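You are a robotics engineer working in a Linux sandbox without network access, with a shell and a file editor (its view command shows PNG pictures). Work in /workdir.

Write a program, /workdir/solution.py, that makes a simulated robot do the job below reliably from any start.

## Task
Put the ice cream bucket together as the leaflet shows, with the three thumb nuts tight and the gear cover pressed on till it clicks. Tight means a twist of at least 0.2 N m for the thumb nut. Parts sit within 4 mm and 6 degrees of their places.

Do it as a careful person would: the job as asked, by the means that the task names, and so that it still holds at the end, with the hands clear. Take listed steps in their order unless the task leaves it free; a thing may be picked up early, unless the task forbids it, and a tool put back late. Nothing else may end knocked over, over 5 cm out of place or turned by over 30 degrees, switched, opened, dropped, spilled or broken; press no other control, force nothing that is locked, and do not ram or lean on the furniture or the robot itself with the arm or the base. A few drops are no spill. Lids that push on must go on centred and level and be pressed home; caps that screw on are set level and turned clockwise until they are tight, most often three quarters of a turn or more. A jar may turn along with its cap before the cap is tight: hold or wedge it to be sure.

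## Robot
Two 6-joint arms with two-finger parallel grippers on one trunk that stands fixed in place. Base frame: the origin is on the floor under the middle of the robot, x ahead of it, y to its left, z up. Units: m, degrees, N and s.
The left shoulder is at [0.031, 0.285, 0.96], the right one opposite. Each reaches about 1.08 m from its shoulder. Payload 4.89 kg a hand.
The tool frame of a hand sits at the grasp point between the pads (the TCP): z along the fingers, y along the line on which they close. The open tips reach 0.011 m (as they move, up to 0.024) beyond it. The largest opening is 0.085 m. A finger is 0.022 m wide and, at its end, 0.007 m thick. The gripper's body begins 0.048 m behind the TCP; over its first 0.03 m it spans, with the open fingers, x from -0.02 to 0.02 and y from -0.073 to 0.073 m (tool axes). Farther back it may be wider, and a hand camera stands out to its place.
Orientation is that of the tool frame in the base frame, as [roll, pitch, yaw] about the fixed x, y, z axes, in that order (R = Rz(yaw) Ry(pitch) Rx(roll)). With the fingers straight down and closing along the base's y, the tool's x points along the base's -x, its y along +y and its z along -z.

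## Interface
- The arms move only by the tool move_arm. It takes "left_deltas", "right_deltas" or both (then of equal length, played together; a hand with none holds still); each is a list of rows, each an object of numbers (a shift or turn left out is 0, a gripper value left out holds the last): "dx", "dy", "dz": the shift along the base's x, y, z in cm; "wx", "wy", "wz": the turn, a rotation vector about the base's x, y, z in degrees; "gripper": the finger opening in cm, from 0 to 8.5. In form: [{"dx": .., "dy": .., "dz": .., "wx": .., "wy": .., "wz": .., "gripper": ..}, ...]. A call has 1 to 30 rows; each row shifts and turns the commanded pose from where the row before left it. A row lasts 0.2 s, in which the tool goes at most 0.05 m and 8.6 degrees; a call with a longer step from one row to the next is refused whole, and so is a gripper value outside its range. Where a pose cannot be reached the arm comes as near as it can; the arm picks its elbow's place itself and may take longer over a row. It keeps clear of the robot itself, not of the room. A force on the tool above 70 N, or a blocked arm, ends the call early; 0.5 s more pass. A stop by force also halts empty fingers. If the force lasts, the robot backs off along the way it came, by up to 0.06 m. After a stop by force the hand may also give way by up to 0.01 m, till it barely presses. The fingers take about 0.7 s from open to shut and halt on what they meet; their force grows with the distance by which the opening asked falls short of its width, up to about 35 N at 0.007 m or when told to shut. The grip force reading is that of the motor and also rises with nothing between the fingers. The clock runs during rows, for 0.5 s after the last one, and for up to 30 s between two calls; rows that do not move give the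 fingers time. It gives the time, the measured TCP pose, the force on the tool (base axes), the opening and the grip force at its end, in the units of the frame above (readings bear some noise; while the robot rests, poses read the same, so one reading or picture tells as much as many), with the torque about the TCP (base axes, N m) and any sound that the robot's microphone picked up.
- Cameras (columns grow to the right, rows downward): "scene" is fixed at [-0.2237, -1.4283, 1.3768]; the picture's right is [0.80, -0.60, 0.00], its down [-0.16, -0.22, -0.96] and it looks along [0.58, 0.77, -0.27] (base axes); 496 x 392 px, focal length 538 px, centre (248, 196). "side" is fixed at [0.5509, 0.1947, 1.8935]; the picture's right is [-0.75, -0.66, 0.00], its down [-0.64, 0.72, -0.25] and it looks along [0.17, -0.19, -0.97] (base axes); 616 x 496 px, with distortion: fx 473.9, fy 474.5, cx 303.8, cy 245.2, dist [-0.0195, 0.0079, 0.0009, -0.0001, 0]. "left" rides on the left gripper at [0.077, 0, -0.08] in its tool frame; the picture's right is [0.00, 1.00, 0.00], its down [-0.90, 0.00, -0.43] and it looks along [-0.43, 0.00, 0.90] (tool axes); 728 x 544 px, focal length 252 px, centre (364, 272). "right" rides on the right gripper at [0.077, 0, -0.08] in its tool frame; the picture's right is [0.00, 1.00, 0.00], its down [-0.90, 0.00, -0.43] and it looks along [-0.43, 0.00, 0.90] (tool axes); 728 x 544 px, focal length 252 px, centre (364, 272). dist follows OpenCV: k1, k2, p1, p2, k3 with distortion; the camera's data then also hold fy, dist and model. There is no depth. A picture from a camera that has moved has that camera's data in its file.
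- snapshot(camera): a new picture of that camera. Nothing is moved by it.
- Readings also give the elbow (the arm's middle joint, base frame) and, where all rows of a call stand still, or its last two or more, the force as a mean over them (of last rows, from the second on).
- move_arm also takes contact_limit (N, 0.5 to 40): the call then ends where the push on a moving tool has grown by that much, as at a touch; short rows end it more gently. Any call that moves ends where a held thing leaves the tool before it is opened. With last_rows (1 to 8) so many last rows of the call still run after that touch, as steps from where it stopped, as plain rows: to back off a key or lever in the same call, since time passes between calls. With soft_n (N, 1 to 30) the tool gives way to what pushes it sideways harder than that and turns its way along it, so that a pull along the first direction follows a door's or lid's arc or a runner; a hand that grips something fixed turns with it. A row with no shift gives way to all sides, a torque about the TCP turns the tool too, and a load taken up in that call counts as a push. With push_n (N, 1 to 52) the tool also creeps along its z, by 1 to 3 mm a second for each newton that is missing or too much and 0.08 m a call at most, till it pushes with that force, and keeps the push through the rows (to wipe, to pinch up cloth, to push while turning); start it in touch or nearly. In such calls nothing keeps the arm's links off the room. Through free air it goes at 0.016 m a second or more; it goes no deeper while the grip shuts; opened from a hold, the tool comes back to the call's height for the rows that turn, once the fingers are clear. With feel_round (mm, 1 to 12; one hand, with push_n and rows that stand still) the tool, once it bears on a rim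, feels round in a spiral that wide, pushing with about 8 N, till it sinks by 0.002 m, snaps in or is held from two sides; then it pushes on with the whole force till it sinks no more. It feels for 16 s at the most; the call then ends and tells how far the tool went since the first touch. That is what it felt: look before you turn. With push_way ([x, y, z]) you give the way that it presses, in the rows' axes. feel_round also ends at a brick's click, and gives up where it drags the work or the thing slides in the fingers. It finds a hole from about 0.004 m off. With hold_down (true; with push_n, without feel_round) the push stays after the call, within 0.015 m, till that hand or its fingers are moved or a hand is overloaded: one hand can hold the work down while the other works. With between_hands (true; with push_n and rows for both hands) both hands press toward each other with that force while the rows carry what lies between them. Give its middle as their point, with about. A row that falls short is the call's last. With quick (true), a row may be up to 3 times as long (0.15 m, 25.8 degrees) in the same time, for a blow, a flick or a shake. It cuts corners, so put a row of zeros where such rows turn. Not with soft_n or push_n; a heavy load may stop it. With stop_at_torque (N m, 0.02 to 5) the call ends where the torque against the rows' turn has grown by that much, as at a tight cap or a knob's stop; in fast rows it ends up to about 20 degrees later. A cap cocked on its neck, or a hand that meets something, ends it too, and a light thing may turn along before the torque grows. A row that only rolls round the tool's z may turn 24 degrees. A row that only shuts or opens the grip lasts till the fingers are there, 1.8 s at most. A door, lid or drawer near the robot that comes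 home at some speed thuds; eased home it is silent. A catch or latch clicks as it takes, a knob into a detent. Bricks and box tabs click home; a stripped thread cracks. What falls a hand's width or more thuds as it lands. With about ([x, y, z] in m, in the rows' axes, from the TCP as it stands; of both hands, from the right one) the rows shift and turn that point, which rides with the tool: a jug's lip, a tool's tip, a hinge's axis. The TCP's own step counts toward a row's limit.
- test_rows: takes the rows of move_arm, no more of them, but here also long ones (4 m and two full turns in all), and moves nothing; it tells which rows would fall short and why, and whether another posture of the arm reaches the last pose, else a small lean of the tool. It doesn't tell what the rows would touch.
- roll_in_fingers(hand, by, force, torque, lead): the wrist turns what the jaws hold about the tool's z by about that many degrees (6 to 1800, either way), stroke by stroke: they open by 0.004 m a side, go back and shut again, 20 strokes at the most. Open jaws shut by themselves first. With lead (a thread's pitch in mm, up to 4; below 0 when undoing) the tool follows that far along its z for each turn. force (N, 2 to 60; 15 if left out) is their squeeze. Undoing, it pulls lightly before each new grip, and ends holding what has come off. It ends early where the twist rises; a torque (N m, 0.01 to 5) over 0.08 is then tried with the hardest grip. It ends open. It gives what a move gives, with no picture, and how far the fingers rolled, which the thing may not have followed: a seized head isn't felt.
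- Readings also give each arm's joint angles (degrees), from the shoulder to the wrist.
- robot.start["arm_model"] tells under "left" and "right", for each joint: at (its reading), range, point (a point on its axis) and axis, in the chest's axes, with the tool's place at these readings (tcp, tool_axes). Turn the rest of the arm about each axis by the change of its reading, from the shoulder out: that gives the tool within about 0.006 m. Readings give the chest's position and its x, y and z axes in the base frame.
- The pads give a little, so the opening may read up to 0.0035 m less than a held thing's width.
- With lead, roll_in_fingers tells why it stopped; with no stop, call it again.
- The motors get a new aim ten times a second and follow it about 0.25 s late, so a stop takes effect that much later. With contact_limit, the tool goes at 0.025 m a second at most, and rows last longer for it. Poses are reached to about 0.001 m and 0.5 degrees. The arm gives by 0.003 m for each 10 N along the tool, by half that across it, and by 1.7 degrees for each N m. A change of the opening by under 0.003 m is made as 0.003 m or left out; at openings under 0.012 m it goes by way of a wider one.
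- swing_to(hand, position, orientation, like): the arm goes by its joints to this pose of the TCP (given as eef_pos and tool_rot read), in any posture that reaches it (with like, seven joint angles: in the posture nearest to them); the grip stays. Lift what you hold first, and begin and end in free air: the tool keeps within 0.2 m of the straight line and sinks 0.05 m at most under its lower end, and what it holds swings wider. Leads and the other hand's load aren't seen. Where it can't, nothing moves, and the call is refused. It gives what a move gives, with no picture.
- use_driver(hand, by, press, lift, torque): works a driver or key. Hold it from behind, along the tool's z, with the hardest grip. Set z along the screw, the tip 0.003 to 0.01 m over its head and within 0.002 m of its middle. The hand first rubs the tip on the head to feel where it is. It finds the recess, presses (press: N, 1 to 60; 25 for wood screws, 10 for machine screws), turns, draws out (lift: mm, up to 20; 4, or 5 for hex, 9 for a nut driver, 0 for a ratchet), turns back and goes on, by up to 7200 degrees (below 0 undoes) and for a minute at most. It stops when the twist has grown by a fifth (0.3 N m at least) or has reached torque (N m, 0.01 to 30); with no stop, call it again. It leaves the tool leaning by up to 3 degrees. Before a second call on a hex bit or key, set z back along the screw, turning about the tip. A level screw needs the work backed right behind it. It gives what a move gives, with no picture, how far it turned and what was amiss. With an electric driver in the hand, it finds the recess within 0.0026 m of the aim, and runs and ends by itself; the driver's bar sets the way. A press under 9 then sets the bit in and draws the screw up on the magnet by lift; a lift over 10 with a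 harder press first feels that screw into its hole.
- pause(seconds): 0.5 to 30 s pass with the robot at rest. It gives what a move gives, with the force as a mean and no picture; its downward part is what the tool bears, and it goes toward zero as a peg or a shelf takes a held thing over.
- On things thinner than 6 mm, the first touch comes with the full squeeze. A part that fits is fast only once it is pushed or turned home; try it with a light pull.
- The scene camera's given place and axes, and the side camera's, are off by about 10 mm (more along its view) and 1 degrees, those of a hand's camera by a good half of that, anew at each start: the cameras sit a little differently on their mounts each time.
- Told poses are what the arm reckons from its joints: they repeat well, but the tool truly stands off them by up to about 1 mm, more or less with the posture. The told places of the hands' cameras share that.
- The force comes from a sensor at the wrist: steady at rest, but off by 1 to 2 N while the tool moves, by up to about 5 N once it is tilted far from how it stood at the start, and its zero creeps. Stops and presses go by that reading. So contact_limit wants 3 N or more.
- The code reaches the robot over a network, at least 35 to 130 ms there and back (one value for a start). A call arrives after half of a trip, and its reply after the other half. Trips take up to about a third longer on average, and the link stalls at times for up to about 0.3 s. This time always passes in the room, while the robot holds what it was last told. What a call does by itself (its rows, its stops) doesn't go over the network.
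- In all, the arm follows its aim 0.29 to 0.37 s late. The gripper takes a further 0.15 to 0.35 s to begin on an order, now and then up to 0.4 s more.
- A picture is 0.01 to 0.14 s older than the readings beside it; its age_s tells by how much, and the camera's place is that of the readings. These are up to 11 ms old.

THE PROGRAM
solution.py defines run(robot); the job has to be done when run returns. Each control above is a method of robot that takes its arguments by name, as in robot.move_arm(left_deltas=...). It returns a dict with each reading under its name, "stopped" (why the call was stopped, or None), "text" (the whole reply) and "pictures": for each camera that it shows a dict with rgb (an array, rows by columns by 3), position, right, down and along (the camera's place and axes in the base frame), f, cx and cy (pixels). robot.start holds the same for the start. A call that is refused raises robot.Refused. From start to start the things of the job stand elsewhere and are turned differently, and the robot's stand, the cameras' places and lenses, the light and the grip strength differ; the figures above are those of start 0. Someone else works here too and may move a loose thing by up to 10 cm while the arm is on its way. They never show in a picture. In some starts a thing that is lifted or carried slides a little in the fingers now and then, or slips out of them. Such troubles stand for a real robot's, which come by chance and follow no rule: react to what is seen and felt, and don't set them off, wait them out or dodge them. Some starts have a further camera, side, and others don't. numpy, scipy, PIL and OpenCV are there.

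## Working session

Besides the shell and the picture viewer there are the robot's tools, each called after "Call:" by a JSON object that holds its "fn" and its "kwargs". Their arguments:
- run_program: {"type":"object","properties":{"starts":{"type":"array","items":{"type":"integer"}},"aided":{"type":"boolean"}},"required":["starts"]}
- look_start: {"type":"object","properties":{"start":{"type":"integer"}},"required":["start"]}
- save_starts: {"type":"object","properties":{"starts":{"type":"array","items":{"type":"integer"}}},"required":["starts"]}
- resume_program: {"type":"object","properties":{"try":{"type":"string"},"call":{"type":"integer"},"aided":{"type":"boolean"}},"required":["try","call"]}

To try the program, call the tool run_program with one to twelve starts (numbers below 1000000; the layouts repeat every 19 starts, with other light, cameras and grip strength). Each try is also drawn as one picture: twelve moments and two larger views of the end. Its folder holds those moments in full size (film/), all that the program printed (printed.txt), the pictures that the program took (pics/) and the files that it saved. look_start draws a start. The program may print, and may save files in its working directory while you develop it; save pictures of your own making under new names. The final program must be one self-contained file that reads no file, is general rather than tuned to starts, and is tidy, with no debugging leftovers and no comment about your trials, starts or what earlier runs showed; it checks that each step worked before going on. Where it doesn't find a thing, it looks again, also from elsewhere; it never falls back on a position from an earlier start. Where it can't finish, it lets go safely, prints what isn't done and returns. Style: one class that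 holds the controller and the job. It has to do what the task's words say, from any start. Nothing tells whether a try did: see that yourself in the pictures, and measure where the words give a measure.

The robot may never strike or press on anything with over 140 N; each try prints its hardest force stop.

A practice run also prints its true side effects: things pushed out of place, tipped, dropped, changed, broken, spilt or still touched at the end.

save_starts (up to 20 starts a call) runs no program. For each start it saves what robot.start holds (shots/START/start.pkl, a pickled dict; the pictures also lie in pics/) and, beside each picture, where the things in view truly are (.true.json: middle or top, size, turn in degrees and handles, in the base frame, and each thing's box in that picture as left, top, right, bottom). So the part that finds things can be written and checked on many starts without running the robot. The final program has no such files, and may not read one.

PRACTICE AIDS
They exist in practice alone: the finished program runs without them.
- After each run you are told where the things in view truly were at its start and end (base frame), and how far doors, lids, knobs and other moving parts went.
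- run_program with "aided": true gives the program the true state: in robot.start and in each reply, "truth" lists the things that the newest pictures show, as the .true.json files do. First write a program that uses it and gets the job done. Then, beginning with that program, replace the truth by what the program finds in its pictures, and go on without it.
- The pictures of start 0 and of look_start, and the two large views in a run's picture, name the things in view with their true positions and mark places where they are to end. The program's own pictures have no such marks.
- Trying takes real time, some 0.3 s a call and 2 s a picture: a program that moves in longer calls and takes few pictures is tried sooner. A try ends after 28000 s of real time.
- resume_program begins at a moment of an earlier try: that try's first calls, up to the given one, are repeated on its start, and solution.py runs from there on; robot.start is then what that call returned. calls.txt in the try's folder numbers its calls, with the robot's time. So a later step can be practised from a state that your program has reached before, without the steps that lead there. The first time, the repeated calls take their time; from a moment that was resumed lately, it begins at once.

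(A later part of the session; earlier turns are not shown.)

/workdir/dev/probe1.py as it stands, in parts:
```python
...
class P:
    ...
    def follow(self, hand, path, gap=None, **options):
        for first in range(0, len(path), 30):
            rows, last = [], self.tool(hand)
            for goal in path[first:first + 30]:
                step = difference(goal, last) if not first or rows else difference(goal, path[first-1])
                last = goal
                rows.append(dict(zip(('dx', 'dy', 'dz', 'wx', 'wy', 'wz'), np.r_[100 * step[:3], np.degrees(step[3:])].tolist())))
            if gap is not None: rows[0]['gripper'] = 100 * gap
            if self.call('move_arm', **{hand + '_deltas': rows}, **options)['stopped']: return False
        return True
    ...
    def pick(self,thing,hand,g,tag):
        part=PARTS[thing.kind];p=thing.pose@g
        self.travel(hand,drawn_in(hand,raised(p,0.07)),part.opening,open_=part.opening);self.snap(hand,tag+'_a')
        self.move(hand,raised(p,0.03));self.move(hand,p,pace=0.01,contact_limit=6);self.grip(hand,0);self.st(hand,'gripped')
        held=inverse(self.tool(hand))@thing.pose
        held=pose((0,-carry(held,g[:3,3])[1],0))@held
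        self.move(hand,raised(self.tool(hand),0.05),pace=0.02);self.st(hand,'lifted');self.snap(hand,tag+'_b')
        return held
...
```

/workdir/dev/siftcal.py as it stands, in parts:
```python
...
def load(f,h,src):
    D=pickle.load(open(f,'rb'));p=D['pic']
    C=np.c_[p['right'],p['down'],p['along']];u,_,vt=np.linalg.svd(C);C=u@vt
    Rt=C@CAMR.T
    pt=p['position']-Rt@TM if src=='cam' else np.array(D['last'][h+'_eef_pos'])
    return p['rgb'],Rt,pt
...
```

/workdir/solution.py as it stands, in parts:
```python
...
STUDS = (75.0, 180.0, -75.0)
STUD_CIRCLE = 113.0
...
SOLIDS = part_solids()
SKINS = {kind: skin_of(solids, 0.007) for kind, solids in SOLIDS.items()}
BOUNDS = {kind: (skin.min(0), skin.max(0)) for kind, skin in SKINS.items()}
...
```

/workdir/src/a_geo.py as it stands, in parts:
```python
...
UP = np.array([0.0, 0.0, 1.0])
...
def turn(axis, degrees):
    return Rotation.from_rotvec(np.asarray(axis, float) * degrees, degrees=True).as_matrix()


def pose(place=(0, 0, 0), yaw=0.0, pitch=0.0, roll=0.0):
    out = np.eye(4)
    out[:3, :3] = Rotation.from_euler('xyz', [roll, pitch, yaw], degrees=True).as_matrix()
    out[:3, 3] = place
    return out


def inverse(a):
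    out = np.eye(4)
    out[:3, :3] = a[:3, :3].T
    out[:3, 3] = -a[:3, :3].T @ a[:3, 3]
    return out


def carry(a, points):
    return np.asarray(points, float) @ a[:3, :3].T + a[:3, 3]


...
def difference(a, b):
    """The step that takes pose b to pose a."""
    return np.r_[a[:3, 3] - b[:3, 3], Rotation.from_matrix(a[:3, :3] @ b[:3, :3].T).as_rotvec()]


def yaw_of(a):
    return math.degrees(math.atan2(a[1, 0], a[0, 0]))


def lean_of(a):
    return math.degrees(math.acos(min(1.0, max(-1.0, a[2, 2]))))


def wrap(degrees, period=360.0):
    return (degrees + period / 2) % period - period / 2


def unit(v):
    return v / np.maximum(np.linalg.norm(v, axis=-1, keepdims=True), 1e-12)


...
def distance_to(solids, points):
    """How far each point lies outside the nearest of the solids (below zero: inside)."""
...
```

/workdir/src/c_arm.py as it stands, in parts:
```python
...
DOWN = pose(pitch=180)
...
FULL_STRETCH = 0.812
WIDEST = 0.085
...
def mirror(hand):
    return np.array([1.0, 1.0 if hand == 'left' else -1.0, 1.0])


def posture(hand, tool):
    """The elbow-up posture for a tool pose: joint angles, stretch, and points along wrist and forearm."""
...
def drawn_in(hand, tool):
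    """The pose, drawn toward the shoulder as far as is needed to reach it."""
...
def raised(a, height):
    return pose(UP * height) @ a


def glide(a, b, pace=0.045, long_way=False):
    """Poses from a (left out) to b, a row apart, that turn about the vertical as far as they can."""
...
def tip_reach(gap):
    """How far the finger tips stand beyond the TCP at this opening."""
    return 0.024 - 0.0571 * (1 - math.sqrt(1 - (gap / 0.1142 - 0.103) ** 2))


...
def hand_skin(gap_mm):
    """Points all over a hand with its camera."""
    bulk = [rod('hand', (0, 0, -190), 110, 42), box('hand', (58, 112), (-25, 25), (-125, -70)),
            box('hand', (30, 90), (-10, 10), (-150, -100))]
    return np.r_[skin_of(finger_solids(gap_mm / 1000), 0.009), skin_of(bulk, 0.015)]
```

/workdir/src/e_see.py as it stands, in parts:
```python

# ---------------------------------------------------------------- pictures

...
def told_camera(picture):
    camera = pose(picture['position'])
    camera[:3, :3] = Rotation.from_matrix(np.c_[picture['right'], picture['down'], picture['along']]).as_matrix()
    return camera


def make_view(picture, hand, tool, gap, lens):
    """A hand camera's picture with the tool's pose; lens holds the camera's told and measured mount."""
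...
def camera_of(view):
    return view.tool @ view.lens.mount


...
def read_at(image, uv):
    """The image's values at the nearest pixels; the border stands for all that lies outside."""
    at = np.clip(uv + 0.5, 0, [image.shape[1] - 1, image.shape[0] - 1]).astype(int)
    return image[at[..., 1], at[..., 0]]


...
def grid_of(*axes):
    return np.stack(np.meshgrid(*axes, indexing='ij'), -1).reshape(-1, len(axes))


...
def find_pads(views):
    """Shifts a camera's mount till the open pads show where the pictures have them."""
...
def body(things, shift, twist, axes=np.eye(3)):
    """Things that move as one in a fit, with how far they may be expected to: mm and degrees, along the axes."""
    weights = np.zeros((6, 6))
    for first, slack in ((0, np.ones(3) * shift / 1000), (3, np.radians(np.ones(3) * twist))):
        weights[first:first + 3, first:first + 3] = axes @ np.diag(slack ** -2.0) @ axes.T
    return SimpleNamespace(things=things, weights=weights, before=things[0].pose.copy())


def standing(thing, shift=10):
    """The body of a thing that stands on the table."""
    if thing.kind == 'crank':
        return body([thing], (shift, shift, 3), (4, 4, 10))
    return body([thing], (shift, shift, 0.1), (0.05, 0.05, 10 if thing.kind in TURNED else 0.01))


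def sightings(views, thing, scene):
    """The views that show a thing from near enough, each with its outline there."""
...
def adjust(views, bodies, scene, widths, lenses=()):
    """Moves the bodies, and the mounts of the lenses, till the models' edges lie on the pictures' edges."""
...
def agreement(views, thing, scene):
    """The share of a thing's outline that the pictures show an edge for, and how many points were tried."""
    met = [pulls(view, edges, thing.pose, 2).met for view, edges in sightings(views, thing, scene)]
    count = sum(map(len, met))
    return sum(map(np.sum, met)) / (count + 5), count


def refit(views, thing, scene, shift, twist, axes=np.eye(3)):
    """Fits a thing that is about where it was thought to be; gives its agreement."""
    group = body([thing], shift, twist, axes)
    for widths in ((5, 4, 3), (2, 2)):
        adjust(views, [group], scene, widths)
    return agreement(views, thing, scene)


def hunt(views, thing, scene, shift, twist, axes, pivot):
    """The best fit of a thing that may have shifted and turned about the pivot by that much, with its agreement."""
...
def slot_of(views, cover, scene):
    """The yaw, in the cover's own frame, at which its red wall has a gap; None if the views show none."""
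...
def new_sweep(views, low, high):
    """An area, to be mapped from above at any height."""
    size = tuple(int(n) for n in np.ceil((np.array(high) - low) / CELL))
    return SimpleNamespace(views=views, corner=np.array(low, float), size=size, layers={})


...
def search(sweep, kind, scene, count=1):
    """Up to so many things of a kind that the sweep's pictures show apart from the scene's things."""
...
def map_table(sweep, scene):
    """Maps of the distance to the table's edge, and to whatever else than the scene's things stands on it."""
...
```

```bash
cd /workdir; cat > src/d_plan.py <<'EOF'


# ---------------------------------------------------------------- how each part is held, and where it belongs

TABLE = 0.74
ROUND = tuple(range(0, 360, 15))


def handling(host, seat, gates, low, width, opening, spots, yaws=ROUND, proud=0.0, tilt=20):
    """In mm and degrees.  host: the part it is centred on; seat: its height in the bucket; gates: heights over
    the seat at which it is lined up; proud: how far over the seat it first rests; yaws: its turns on the host;
    low: height of the pads' lowest corner on it; spots: (x, y, yaw) of grips; tilt: the hand's most, when fitting it."""
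    return SimpleNamespace(host=host, seat=seat / 1000, gates=np.array(gates) / 1000, proud=proud / 1000, yaws=yaws,
                           low=low / 1000, width=width / 1000, opening=opening / 1000, spots=spots, tilt=tilt,
                           release=min(WIDEST, (width + 14) / 1000))


def on_wall(radius):
    return [(*(turn(UP, yaw) @ (0, side * radius, 0))[:2], yaw) for yaw in ROUND for side in (1, -1)]


CENTRED = [(0, 0, yaw) for yaw in ROUND]
PARTS = dict(
    bucket=handling(None, 0, [0], 112, 13, 36, on_wall(93)),
    can=handling('bucket', 15.5, [130, 16], 90, 5, 26, on_wall(46.6)),
    dasher=handling('can', 19.5, [113], 132, 10, 36, CENTRED, yaws=(0, 180)),
    lid=handling('can', 120.5, [66, 12], 14.5, 30, 52, CENTRED),
    frame=handling('bucket', 151.5, [35, 26], 1.5, 74, 85, [(0, 0, yaw) for yaw in (52.5, 232.5, -52.5, 127.5)], yaws=(0,)),
    nut=handling('bucket', 163.4, [14], 5, 26, 46, CENTRED, proud=6, tilt=0),
    gear=handling('dasher', 163.5, [24], 11, 21, 42, CENTRED),
    crank=handling('frame', 187, [19], -9, 8, 30, [(x, 0, yaw) for x in (78, 68, 88) for yaw in (0, 180)], yaws=(0,), tilt=30),
    cover=handling('frame', 163.5, [40, 9], 22, 71, 85, CENTRED, yaws=(0,), proud=3))
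STEPS = [('can', None), ('dasher', None), ('lid', None), ('frame', None), *[('nut', stud) for stud in STUDS],
         ('gear', None), ('crank', None), ('cover', None)]
SURVEY = [(0.60, 0.35, 1.12, 0, 0), (0.84, 0.42, 1.08, 0, 10), (0.84, 0.12, 1.08, -15, 15), (0.72, 0.02, 1.05, -20, 0),
          (0.76, 0.18, 1.03, 80, 0), (0.76, 0.40, 1.03, -90, 10), (0.80, 0.25, 1.05, -150, 0)]
WORK_AREA = ((0.45, -0.8), (1.3, 0.8))


@lru_cache(maxsize=None)
def grips_of(kind):
    """Tool poses in a part's own frame that keep the open hand off it, each with its tilt about the closing line."""
    part, grips = PARTS[kind], []
    for tilt in range(-60, 61, 10):
        height = part.low + 0.008 * math.cos(math.radians(tilt)) + 0.011 * abs(math.sin(math.radians(tilt)))
        for x, y, yaw in part.spots:
            grip = pose((x / 1000, y / 1000, height), yaw, 180 + tilt) @ pose(UP * (0.008 - tip_reach(part.width)))
            if distance_to(SOLIDS[kind], carry(grip, hand_skin(round(part.opening * 1000)))).min() > 0.002:
                grips.append((grip, abs(tilt)))
    return grips


def effort(hand, tool, rise):
    """What it costs the arm to be at a pose and to rise from there (infinite where it can't), and its wrist's roll."""
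    low, high = posture(hand, tool), posture(hand, raised(tool, rise))
    if not (low.reached and high.reached):
        return math.inf, 0
    return 20 * high.stretch + 400 * max(0, high.stretch - 0.79) + 0.03 * abs(low.angles[5]) + 15 * (1 + tool[2, 2]), low.angles[5]


def reaches(hand, point):
    """Whether a hand gets to a point with its fingers straight down, with some reach to spare."""
    return posture(hand, pose(point) @ DOWN).stretch < FULL_STRETCH - 0.012


def middle_of(thing):
    return carry(thing.pose, np.mean(BOUNDS[thing.kind], axis=0))


def on_map(table, values, points):
    return read_at(values, (np.asarray(points)[..., :2] - table.corner) / CELL)
EOF
cat > src/f_job.py <<'EOF'


# ---------------------------------------------------------------- the controller and the job

class Mishap(Exception):
    """A step went wrong in a way that a new try may mend."""


class Impasse(Exception):
    """The job can't go on."""


class Assembler:
    def __init__(self, robot):
        self.robot, self.now = robot, dict(robot.start)
        self.lenses = {}
        for hand in HANDS:
            told = inverse(self.tool(hand)) @ told_camera(robot.start['pictures'][hand])
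            self.lenses[hand] = SimpleNamespace(told=told, mount=told.copy())
        self.hand = 'right'     # the hand at work; the other one waits aside
        self.load = None        # the thing in that hand, and its pose in the tool's frame
        self.things = []        # all that has been found
        self.built = []         # the bucket and what is fitted to it
        self.table = None
        self.sounds = []

    # ------------------------------------------------------------ moving

    def tool(self, hand=None):
        roll, pitch, yaw = self.now[f'{hand or self.hand}_tool_rot']
        return pose(self.now[f'{hand or self.hand}_eef_pos'], yaw, pitch, roll)

    def gap(self):
        return self.now[f'{self.hand}_finger_gap']

    def call(self, control, **arguments):
        """Runs a control and takes in its readings; gives why it stopped early, if it did."""
        try:
            reply = getattr(self.robot, control)(**arguments)
        except self.robot.Refused as refusal:
            raise Mishap(f'{control} was refused: {refusal}')
        self.now.update(reply)
        self.sounds += [line for line in reply['text'].splitlines() if line.startswith('heard')]
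        if self.load and self.gap() < 0.002:
            kind, self.load = self.load.thing.kind, None
            raise Mishap(f'the {kind} slipped out of the fingers')
        if self.load:
            self.load.thing.pose = self.tool() @ self.load.pose
        return reply['stopped']

    def follow(self, path, gap=None, **options):
        """Moves the hand through poses that are a row apart; tells whether it got to the end."""
        path = path + path[-1:]
        for first in range(0, len(path), 30):
            some = path[first:first + 30]
            steps = [difference(b, a) for a, b in zip([path[first - 1] if first else self.tool()] + some, some)]
            rows = [dict(zip(('dx', 'dy', 'dz', 'wx', 'wy', 'wz'), np.r_[100 * step[:3], np.degrees(step[3:])].tolist()))
                    for step in steps]
            if gap is not None:
                rows[0]['gripper'] = 100 * gap
            if self.call('move_arm', **{f'{self.hand}_deltas': rows}, **options):
                return False
        return True

    def move(self, goal, pace=0.02, **options):
        return self.follow(glide(self.tool(), goal, pace), **options)

    def grip(self, gap):
        self.call('move_arm', **{f'{self.hand}_deltas': [dict(gripper=100 * gap)]})

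    def bulk(self, gap, load):
        """Points all over a hand and what it holds, in the tool's frame."""
        skin = hand_skin(round(gap * 1000))
        return np.r_[skin, carry(load.pose, SKINS[load.thing.kind])] if load else skin

    def room(self, hand, tool, bulk, spare=None):
        """The arm's least distance to the table and the things but the spared one, and to the clutter."""
        balls = posture(hand, tool).balls
        points, radii = np.r_[carry(tool, bulk), balls], np.r_[np.zeros(len(bulk)), np.full(len(balls), 0.055)]
        least = min(0.04, 4 * (points[:, 2] - radii - TABLE).min() + 0.006)
        for thing in self.things:
            if thing is not spare:
                local = carry(inverse(thing.pose), points)
                low, high = BOUNDS[thing.kind]
                near = np.maximum(low - local, local - high).max(1) - radii < least
                if near.any():
                    least = min(least, (distance_to(SOLIDS[thing.kind], local[near]) - radii[near]).min())
        if not self.table:
            return least, 0.04
        return least, np.maximum(on_map(self.table, self.table.apart, points), points[:, 2] - TABLE - 0.3).__sub__(radii).min()

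    def aloft(self, tool, bulk):
        """The pose raised so far that the bulk passes over everything on the table."""
        top = max([TABLE + 0.175] + [carry(thing.pose, SKINS[thing.kind])[:, 2].max() for thing in self.built])
        return raised(tool, max(0, top + 0.025 - carry(tool, bulk)[:, 2].min()))

    def routes(self, goal, bulk):
        """Lists of corners on ways to a pose, the plainest first."""
        start = self.tool()
        steps = [pose(turn(UP, yaw) @ (0.05, 0, 0)) for yaw in range(0, 360, 60)]
        for leave, arrive in [(pose(), pose())] + [(step, pose()) for step in steps] + [(pose(), step) for step in steps]:
            for extra in (0, 0.05, -0.06):
                a, b = leave @ start, arrive @ goal
                over = [raised(end, max(0, self.aloft(end, bulk)[2, 3] - end[2, 3] + extra)) for end in (a, b)]
                yield [start, a, *over, b, goal]

    def travel(self, goal, gap=None):
        """Goes to a pose over the top of things, on the first route that leaves enough room."""
        hand, spare = self.hand, self.load and self.load.thing
        bulk = self.bulk(max(self.gap(), gap or 0), self.load)
        ends = [(end[:3, 3], self.room(hand, end, bulk, spare)) for end in (self.tool(), goal)]
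        best, best_lack = None, math.inf
        for corners in self.routes(goal, bulk):
            for long_way in (False, True):
                path = [drawn_in(hand, tool) for leg, (a, b) in enumerate(zip(corners, corners[1:])) if not np.allclose(a, b)
                        for tool in glide(a, b, 0.04, long_way and leg == 2)] or [goal]
                postures = [posture(hand, tool) for tool in corners[:1] + path]
                if all(p.reached for p in postures[1:]) and abs(np.diff([p.angles for p in postures], axis=0)).max() < 60:
                    break
            else:
                continue
            lack = 0
            for tool in path:
                wanted = np.min([(0.025, 0.025)] + [np.array(room) + 0.25 * np.linalg.norm(tool[:3, 3] - end) for end, room in ends], axis=0)
                room = self.room(hand, tool, bulk, spare)
                lack = max(lack, *(wanted - room), math.inf if room[0] < min(0.002, wanted[0] - 0.002) else 0)
            if lack < best_lack:
                best, best_lack = path, lack
            if lack < 0.004:
                break
        if best is None:
            raise Mishap('there is no clear way for the arm')
        if not self.follow([tool for a, b in zip([self.tool()] + best, best) for tool in glide(a, b, 0.048)], gap):
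            raise Mishap('the arm was stopped on its way')

    def park(self):
        self.travel(pose(np.array([0.45, 0.5, 1.08]) * mirror(self.hand)) @ DOWN, WIDEST)

    def use(self, hand):
        if hand != self.hand:
            self.park()
            self.hand = hand

    # ------------------------------------------------------------ looking

    def view(self):
        picture = self.robot.snapshot(camera=self.hand)['pictures'][self.hand]
        return make_view(picture, self.hand, self.tool(), self.gap(), self.lenses[self.hand])

    def survey(self, round_number):
        """Pictures of the whole table from both hands; each round takes them from other places."""
        views = []
        for hand in sorted(HANDS, key=lambda hand: hand == self.hand):
            self.use(hand)
            for x, y, z, yaw, tilt in SURVEY:
                place = np.array([x - 0.04 * round_number, y + (0, 0.1, -0.08)[round_number], z]) * mirror(hand)
                self.travel(drawn_in(hand, pose(place, (yaw + 25 * round_number) * mirror(hand)[1], 180 - tilt)), WIDEST)
                views.append(self.view())
        return views

    def take_stock(self):
        """Finds all parts, the true mounts of the hands' cameras, and what else stands on the table."""
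        wanted = dict(bucket=1, frame=1, rest=1, can=1, lid=1, cover=1, dasher=1, gear=1, nut=3, crank=1)
        for round_number in range(3):
            views = self.survey(round_number)
            if not round_number:
                for hand in HANDS:
                    find_pads([view for view in views if view.hand == hand])
                adjust(views, [], [], (3, 2, 2), list(self.lenses.values()))
            sweep = new_sweep(views, *WORK_AREA)
            for kind in [kind for kind in wanted if wanted[kind]]:
                found = search(sweep, kind, self.things, wanted[kind])
                self.things += found
                wanted[kind] -= len(found)
            missing = [kind for kind in wanted if wanted[kind] and kind != 'rest']
            if len(missing) < 4 and not self.table:
                adjust(views, [standing(thing, 3) for thing in self.things], self.things, (3, 2, 2, 1.5), list(self.lenses.values()))
            if not missing or len(missing) < 4 and not self.table:
                self.table = map_table(sweep, self.things)
            if not missing:
                self.built = self.loose('bucket')
                return
        raise Impasse(f'not found: {", ".join(missing)}')

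    def loose(self, kind=None):
        return [thing for thing in self.things if kind in (None, thing.kind) and not any(thing is part for part in self.built)]

    def views_round(self, point, distance):
        """Goes round a point and gives one view of it after another, from wherever the arm reaches."""
        axis = self.tool()[:3, 0]
        tools = []
        for step in range(5):
            side = math.degrees(math.atan2(axis[1], axis[0])) + 72 * step
            tool = pose((*point[:2], TABLE), side + 180) @ DOWN @ pose((distance - 0.077, 0, 0))
            tool = drawn_in(self.hand, self.aloft(tool, hand_skin(85)))
            room, apart = self.room(self.hand, tool, hand_skin(85))
            tools += [tool] * bool(posture(self.hand, tool).reached and room > 0.015 and apart > 0.01)
        while tools:
            roll = posture(self.hand, self.tool()).angles[5]
            tools.sort(key=lambda tool: abs(posture(self.hand, tool).angles[5] - 0.8 * roll))
            self.travel(tools.pop(0), WIDEST)
            yield self.view()

    def look(self, target=None):
        """Takes a picture and corrects by it what is known of the load, the assembly and the loose things near by."""
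        view = self.view()
        if self.load:
            self.fit_load(view)
        for thing in self.loose():
            if not (self.load and thing is self.load.thing):
                self.check(view, thing, thing is target)
        if np.linalg.norm(self.built[0].pose[:2, 3] - view.tool[:2, 3]) < 0.2 and not (self.load and self.load.thing is self.built[0]):
            self.fit_assembly(view)
        return view

    def fit_load(self, view):
        thing, axes = self.load.thing, view.tool[:3, :3]
        thing.pose = view.tool @ self.load.pose
        share, _ = refit([view], thing, self.things, (1.5, 1.5, 0.5), (1, 2, 1.5), axes)
        slid, slid_share = hunt([view], thing, self.things, (12, 1.5, 12), (2, 15, 3), axes, view.tool[:3, 3])
        if slid_share > max(0.4, share + (0.2 if thing.kind == 'nut' else 0.08)):
            thing.pose, share = slid, slid_share
        if share < 0.3:
            raise Mishap(f'the {thing.kind} does not show in the fingers as it should')
        self.load.pose = inverse(view.tool) @ thing.pose

    def fit_assembly(self, view):
        before = [thing.pose for thing in self.built]
        group = body(self.built, (2, 2, 0.4), (0.15, 0.15, 1.5))
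        for widths in ((5, 3), (2, 2, 1.5)):
            adjust([view], [group], self.things, widths)
        rated = [agreement([view], thing, self.things) for thing in self.built]
        if sum(share * count for share, count in rated) < 0.35 * sum(count for _, count in rated) - 20:
            for thing, place in zip(self.built, before):
                thing.pose = place
            raise Mishap('the bucket is not where it was')

    def check(self, view, thing, needed):
        """Makes sure that a loose thing in plain view is still there; follows it if it was moved."""
        seen = sightings([view], thing, self.things)
        if not seen or not needed and np.linalg.norm(middle_of(thing) - camera_of(view)[:3, 3]) > 0.33:
            return
        others = [other for other in self.things if other is not thing]
        trial = SimpleNamespace(kind=thing.kind, pose=thing.pose)
        group = standing(trial, 2)
        for widths in ((5, 4, 3), (2, 2)):
            adjust([view], [group], others, widths)
        share, count = agreement([view], trial, others)
        if share > 0.38:
            thing.pose = trial.pose if needed else thing.pose
        elif count > 30:
            moved = self.search_near([view], thing)
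            if needed or moved and not self.load:
                raise Mishap(f'the {thing.kind} is not where it was')

    def search_near(self, views, thing, reach=0.15):
        """Looks for a thing on the table round its last known place; tells whether it was found."""
        middle = middle_of(thing)[:2]
        spread = reach + np.ptp(SKINS[thing.kind][:, :2]) / 2
        others = [other for other in self.things if other is not thing and not (thing.kind == 'bucket' and other in self.built)]
        for found in search(new_sweep(views, middle - spread, middle + spread), thing.kind, others):
            if on_map(self.table, self.table.inside, middle_of(found)) > 0 and agreement(views, found, others)[1] > 25:
                motion = found.pose @ inverse(thing.pose)
                for part in self.built if thing.kind == 'bucket' else [thing]:
                    part.pose = motion @ part.pose
                return True
        return False

    def find_again(self, thing):
        """Finds a thing anew, first round where it was, then on the whole table."""
        views = []
        for view in self.views_round(middle_of(thing), 0.12):
            views.append(view)
            if len(views) > 1 and self.search_near(views, thing):
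                return
        for round_number in range(3):
            if self.search_near(self.survey(round_number), thing, 0.55):
                return
        raise Impasse(f'the {thing.kind} is lost')

    def find_slot(self, cover):
        """Turns the cover's frame so that x points out of its slot; tells whether the slot was seen."""
        self.use(min(HANDS, key=lambda hand: posture(hand, raised(cover.pose, 0.2) @ DOWN).stretch))
        views = []
        for view in self.views_round(cover.pose[:3, 3], 0.19):
            self.check(view, cover, True)
            views.append(view)
            yaw = slot_of(views, cover, self.things)
            if yaw is not None:
                cover.pose = cover.pose @ pose(yaw=yaw)
                facing = self.aloft(cover.pose @ pose((0.09, 0, 0), 180) @ DOWN, hand_skin(85))
                if posture(self.hand, facing).reached and min(self.room(self.hand, facing, hand_skin(85))) > 0.015:
                    self.travel(facing)
                    yaw = slot_of([self.look(cover)], cover, self.things)
                    cover.pose = cover.pose @ pose(yaw=yaw or 0)
                return True
        return False

    # ------------------------------------------------------------ planning

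    def seat_of(self, kind, stud=None, yaw=0):
        """Where a part belongs, going by the parts that are already fitted."""
        part, bucket = PARTS[kind], self.built[0].pose
        host = next(thing for thing in self.built if thing.kind == part.host)
        place = carry(host.pose, UP * BOUNDS[host.kind][1][2] * (host.kind != 'frame'))
        if stud is not None:
            place = carry(host.pose @ pose(yaw=stud), (STUD_CIRCLE / 1000, 0, 0.17))
        return pose((*place[:2], bucket[2, 3] + part.seat), yaw + yaw_of(host.pose if host.kind == 'frame' else bucket))

    def crowding(self, hand, tool, gap, thing):
        """What it costs for an open hand to come down to a pose among the other things."""
        rooms = [self.room(hand, raised(tool, height), hand_skin(round(gap * 1000)), thing) for height in (0, 0.04)]
        room, apart = np.min(rooms, axis=0)
        return math.inf if room < 0.002 else 40 * max(0, 1 - room / 0.015) ** 2 + 1500 * max(0, 0.025 - apart)

    def best_carry(self, thing, goals, rise, most_tilt=60):
        """The cheapest hand, grip and goal with which a thing can be both taken and set down, or None."""
        part, known = PARTS[thing.kind], {}

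        def once(function, hand, tool, *more):
            key = (function.__name__, hand, (tool.round(4) + 0.0).tobytes())
            if key not in known:
                known[key] = function(hand, tool, *more)
            return known[key]

        picks = [(*effort(hand, thing.pose @ grip, 0.05), tilt, hand, grip)
                 for hand in HANDS for grip, tilt in grips_of(thing.kind) if tilt <= most_tilt]
        best, least = None, math.inf
        for cost, roll, tilt, hand, grip in sorted(picks, key=lambda pick: pick[0] + pick[2]):
            if cost + tilt + 12 >= least:
                break
            cost += tilt + self.crowding(hand, thing.pose @ grip, part.opening, thing)
            for index, goal in enumerate(goals if cost < least else ()):
                more, last_roll = once(effort, hand, goal @ grip, rise)
                total = cost + more + 0.04 * abs(last_roll - roll)
                if total < least:
                    total += once(self.crowding, hand, goal @ grip, part.release, thing)
                if total < least:
                    best, least = SimpleNamespace(thing=thing, hand=hand, grip=grip, goal=index, cost=total), total
        return best

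    def free_places(self, thing, hands, keep_off):
        """Lists of poses, a list for each free spot on the table at which one of the hands takes a thing with ease."""
        middle = middle_of(thing)
        radius = np.linalg.norm((carry(thing.pose, SKINS[thing.kind]) - middle)[:, :2], axis=1).max()
        spots = grid_of(*[np.arange(low, high, 0.025) for low, high in zip(*WORK_AREA)])
        spots = spots[(on_map(self.table, self.table.inside, spots) > radius + 0.025) & (on_map(self.table, self.table.apart, spots) > radius + 0.09)]
        taken = [carry(other.pose, SKINS[other.kind][::3]) for other in self.things if other is not thing]
        taken = np.concatenate(taken + [keep_off])
        wanted = np.where(taken[:, 2] > TABLE + 0.07, 0.075, 0.045)
        rated = []
        for spot in spots:
            distances = np.linalg.norm(taken[:, :2] - spot, axis=1) - radius
            able = sum(reaches(hand, (*spot, TABLE + PARTS[thing.kind].low + 0.1)) for hand in hands)
            if able and distances.min() > 0.015:
                rated.append((6 * max(0, (wanted - distances).max()) + 0.5 * np.linalg.norm(spot - middle[:2]) - 0.06 * able, spot))
        resting = pose(-middle * (1, 1, 0)) @ thing.pose
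        if thing.kind != 'crank':
            resting = pose(UP * TABLE, yaw_of(thing.pose)) @ pose(-np.mean(BOUNDS[thing.kind], axis=0) * (1, 1, 0))
        return [[pose((*spot, 0), yaw) @ resting for yaw in ROUND] for _, spot in sorted(rated, key=lambda r: r[0])]

    def workplace(self):
        """The shift that brings the bucket within easy reach at the least trouble, and the things in its way."""
        bucket, rated = self.built[0].pose, []
        for shift in grid_of(np.arange(-14, 3) * 0.02, np.arange(-10, 11) * 0.02, [0]):
            place, length = pose(shift) @ bucket, np.linalg.norm(shift)
            studs = [sum(reaches(hand, carry(place @ pose(yaw=stud), (STUD_CIRCLE / 1000, 0, 0.225))) for hand in HANDS) for stud in STUDS]
            if min(studs) and on_map(self.table, self.table.inside, place[:3, 3]) > 0.105:
                track = bucket[:3, 3] + np.outer(np.linspace(0, 1, 12), shift)
                in_way = [thing for thing in self.loose() if length and in_the_way(thing, track)]
                cost = 6 - sum(studs) + sum(2 for hand in HANDS if not reaches(hand, place[:3, 3] + 0.32 * UP))
                cost += sum(100 if thing.kind == 'rest' else 1.2 if thing.kind in ('nut', 'gear') else 2 for thing in in_way)
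                cost += 1.5 * (length > 0) + 8 * length + 60 * max(0, 0.21 - on_map(self.table, self.table.apart, place[:3, 3]))
                rated.append((cost, track, in_way))
        if not rated or min(cost for cost, _, _ in rated) > 100:
            raise Impasse('the bucket can not be brought within reach')
        return min(rated, key=lambda r: r[0])[1:]

    # ------------------------------------------------------------ handling

    def take(self, plan):
        """Closes the hand on a thing, looking at it again and again on the way down."""
        thing, part = plan.thing, PARTS[plan.thing.kind]
        self.use(plan.hand)
        self.travel(drawn_in(self.hand, self.aloft(raised(thing.pose @ plan.grip, 0.05), self.bulk(part.opening, None))), part.opening)
        self.look(thing)
        self.travel(raised(thing.pose @ plan.grip, 0.05))
        self.look(thing)
        for _ in range(2):
            if not self.move(thing.pose @ plan.grip, 0.005, contact_limit=6):
                raise Mishap(f'the hand met something on its way to the {thing.kind}')
            self.look(thing)
            if np.linalg.norm(difference(thing.pose @ plan.grip, self.tool())[:3]) < 0.0015:
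                break
        self.grip(0)
        if not max(0.002, part.width - 0.006) < self.gap() < part.width + 0.006:
            raise Mishap(f'the fingers did not close on the {thing.kind}')
        held = inverse(self.tool()) @ thing.pose
        self.load = SimpleNamespace(thing=thing, pose=pose((0, -carry(held, plan.grip[:3, 3])[1], 0)) @ held)

    def lift(self, height=0.05):
        self.move(drawn_in(self.hand, raised(self.tool(), height)), 0.012)
        self.look()

    def holding_at(self, place):
        """The tool's pose that puts the load at a pose."""
        return place @ inverse(self.load.pose)

    def let_go(self):
        """Opens the fingers and takes them straight up off the thing."""
        gap = PARTS[self.load.thing.kind].release if self.load else self.gap() + 0.014
        self.load = None
        self.grip(min(WIDEST, max(gap, 0.022)))
        self.move(drawn_in(self.hand, raised(self.tool(), 0.045)), 0.012)

    def set_down(self, place):
        self.travel(self.holding_at(raised(place, 0.04)))
        self.look()
        self.move(self.holding_at(raised(place, 0.006)), 0.005, contact_limit=5)
        self.move(self.holding_at(raised(place, -0.004)), 0.002, contact_limit=4)
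        thing = self.load.thing
        if thing.pose[2, 3] > place[2, 3] + 0.005:
            raise Mishap(f'the {thing.kind} met something on its way down')
        self.let_go()
        thing.pose = place
        self.look(thing)

    def shift_aside(self, thing, hands=HANDS, keep_off=np.zeros((0, 3)), yaws=slice(None)):
        """Carries a loose thing to a free spot; if it can't be taken, its nearest neighbour goes first."""
        neighbours = sorted((other for other in self.loose() if other is not thing and other.kind != 'rest'),
                            key=lambda other: np.linalg.norm(middle_of(other) - middle_of(thing)))
        for some in [thing] + neighbours[:2]:
            away = keep_off if some is thing else np.r_[keep_off, carry(some.pose, SKINS[some.kind])]
            for places in self.free_places(some, hands if some is thing else HANDS, away)[:36:3]:
                plan = self.best_carry(some, places[yaws], 0.05)
                if plan:
                    return self.attend(some, lambda: (self.take(plan), self.lift(), self.set_down(places[yaws][plan.goal])))
        raise Impasse(f'the {thing.kind} is out of reach')

    def attend(self, thing, action):
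        """Does something with a thing; after a mishap, gets the hand free and finds the thing again."""
        try:
            action()
            return True
        except Mishap as mishap:
            print(f'{mishap}; trying again')
            self.recover(thing)
            return False

    def recover(self, thing):
        if self.load:
            try:
                self.put_away()
            except Mishap as mishap:
                print(mishap)
        if self.load:
            self.move(raised(self.tool(), -0.3), 0.005, contact_limit=4)
        self.let_go()
        self.find_again(self.built[0])
        if thing is not self.built[0] and not self.find_on_seat(thing):
            self.find_again(thing)

    def put_away(self):
        """Sets what the hand holds back on the table."""
        thing = self.load.thing
        if thing is self.built[0]:
            return self.let_go()
        self.move(drawn_in(self.hand, self.aloft(self.tool(), self.bulk(self.gap(), self.load))), 0.005, contact_limit=12)
        grip = inverse(self.load.pose)
        for places in self.free_places(thing, [self.hand], np.zeros((0, 3)))[:60]:
            costs = [effort(self.hand, place @ grip, 0.05)[0] for place in places]
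            place = places[int(np.argmin(costs))]
            if min(costs) + self.crowding(self.hand, place @ grip, PARTS[thing.kind].release, thing) < 100:
                return self.set_down(place)
        raise Mishap(f'there is no free spot for the {thing.kind}')

    def find_on_seat(self, thing):
        """Looks for a thing that was let go over the bucket there; tells whether it was found."""
        if np.linalg.norm((thing.pose[:3, 3] - self.built[0].pose[:3, 3])[:2]) > 0.125 or thing.pose[2, 3] < TABLE + 0.008:
            return False
        part = PARTS[thing.kind]
        views = [view for view, _ in zip(self.views_round(thing.pose[:3, 3], 0.09), range(3))]
        rated = []
        for height in np.arange(0, min(part.gates[0], 0.066), 0.012):
            trial = SimpleNamespace(kind=thing.kind, pose=pose((*thing.pose[:2, 3], TABLE + part.seat + height), yaw_of(thing.pose)))
            others = [other for other in self.things if other is not thing]
            rated.append(hunt(views, trial, others, (10, 10, 7), (10, 10, 8 * (thing.kind in TURNED) + 0.01), np.eye(3), trial.pose[:3, 3]))
        place, share = max(rated, key=lambda r: r[1])
        if share > 0.45:
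            thing.pose = place
        return share > 0.45

    # ------------------------------------------------------------ the steps of the job

    def bring_bucket_near(self):
        """Clears the way and pulls the bucket by its rim to where the hands get at all of it."""
        bucket = self.built[0]
        for _ in range(12):
            track, in_way = self.workplace()
            if np.allclose(track[0], track[-1]):
                return
            if in_way:
                ring = np.array([turn(UP, yaw) @ (0.11, 0, 0.14) for yaw in ROUND])
                self.shift_aside(in_way[0], keep_off=(track[:, None] + ring).reshape(-1, 3))
            else:
                self.attend(bucket, lambda: self.pull_bucket(track[-1] - track[0]))
        raise Impasse('the bucket could not be brought within reach')

    def pull_bucket(self, shift):
        bucket, plans = self.built[0], []
        for hand in HANDS:
            for grip, tilt in grips_of('bucket'):
                tool = bucket.pose @ grip
                lead = unit((tool[:3, 3] - bucket.pose[:3, 3])[:2]) @ unit(shift[:2])
                if lead > 0.5 and tilt <= 30:
                    cost = tilt + 150 * (1 - lead) + sum(effort(hand, end, 0.05)[0] for end in (tool, pose(shift) @ tool))
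                    if cost < math.inf:
                        cost += sum(self.crowding(hand, pose(share * shift) @ tool, 0.036, bucket) for share in (0, 0.5, 1))
                        plans.append(SimpleNamespace(thing=bucket, hand=hand, grip=grip, cost=cost))
        plan = min(plans, key=lambda plan: plan.cost, default=None)
        if not plan or plan.cost == math.inf:
            raise Impasse('the bucket can not be taken by its rim')
        self.take(plan)
        pulled = self.move(pose(shift) @ self.tool(), 0.005, contact_limit=25)
        self.let_go()
        self.find_again(bucket)
        if not pulled:
            raise Mishap('the bucket met something')

    def line_up(self, place):
        """Brings the load to a pose that is given anew after each look; tells whether it met nothing."""
        for _ in range(3):
            if not self.move(self.holding_at(place()), 0.005, contact_limit=5):
                return False
            self.look()
            off = difference(place(), self.load.thing.pose)
            if np.linalg.norm(off[:2]) < 0.0004 and np.linalg.norm(off[3:]) < 0.008:
                break
        return True

    def insert(self, stud, yaw):
        """Lowers the load onto its seat, lining it up by sight wherever the way gets narrow."""
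        thing, kind = self.load.thing, self.load.thing.kind
        part = PARTS[kind]

        def over_seat(height):
            place = raised(self.seat_of(kind, stud, yaw), height)
            if kind in ('lid', 'frame') and height >= part.gates[0]:
                place[:2, 3] = self.seat_of('gear')[:2, 3]
            return place

        def height_left():
            return thing.pose[2, 3] - over_seat(part.proud)[2, 3]

        self.travel(self.holding_at(over_seat(part.gates[0] + 0.025)))
        self.look()
        for attempt in range(3):
            if all(self.line_up(lambda: over_seat(gate)) for gate in part.gates):
                self.sink(over_seat, part.gates[-1], part.proud)
            if attempt and height_left() > 0.003:
                self.call('move_arm', **{f'{self.hand}_deltas': [{}] * 3}, push_n=7, feel_round=3, push_way=[0, 0, -1])
                self.move(raised(self.tool(), -height_left() - 0.003), 0.003, contact_limit=5)
            if height_left() < 0.003:
                return
            self.move(raised(self.tool(), part.gates[0] + 0.004 - part.proud - height_left()), 0.005, contact_limit=15)
            self.look()
        raise Mishap(f'the {kind} does not go in')

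    def sink(self, over_seat, gate, proud):
        """The last stretch down: slowly through the gate and onto the seat."""
        heights = [gate]
        while heights[-1] > proud - 0.004:
            heights.append(heights[-1] - (0.005 if gate - 0.008 > heights[-1] > proud + 0.008 else 0.002))
        self.follow([self.holding_at(over_seat(height)) for height in heights[1:]], contact_limit=5)

    def is_seated(self, thing, stud):
        """Measures a part and the assembly from two sides; tells whether it sits where it belongs."""
        part = PARTS[thing.kind]
        views = [view for view, _ in zip(self.views_round(thing.pose[:3, 3], 0.1), range(2))]
        for view in views:
            self.fit_assembly(view)
        share, _ = refit(views, thing, self.things, 2, (2, 2, 2 if thing.kind in TURNED else 0.01))
        seat = self.seat_of(thing.kind, stud)
        off = thing.pose[:3, 3] - seat[:3, 3]
        askew = abs(wrap(yaw_of(thing.pose) - yaw_of(seat))) if part.yaws == (0,) else 0
        return share > 0.35 and np.linalg.norm(off[:2]) < 0.0035 and abs(off[2] - part.proud) < 0.003 and max(askew, lean_of(thing.pose)) < 5

    def install(self, kind, stud):
        part = PARTS[kind]
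        for _ in range(10):
            seats = [self.seat_of(kind, stud, yaw) for yaw in part.yaws]
            thing = min(self.loose(kind), key=lambda thing: np.linalg.norm(thing.pose[:3, 3] - seats[0][:3, 3]))
            if np.linalg.norm(thing.pose[:3, 3] - seats[0][:3, 3]) > 0.008 + part.proud:
                if not self.attend(thing, lambda: self.fetch(thing, seats, stud)):
                    continue
            ...
EOF
```

```text
(no output)
```

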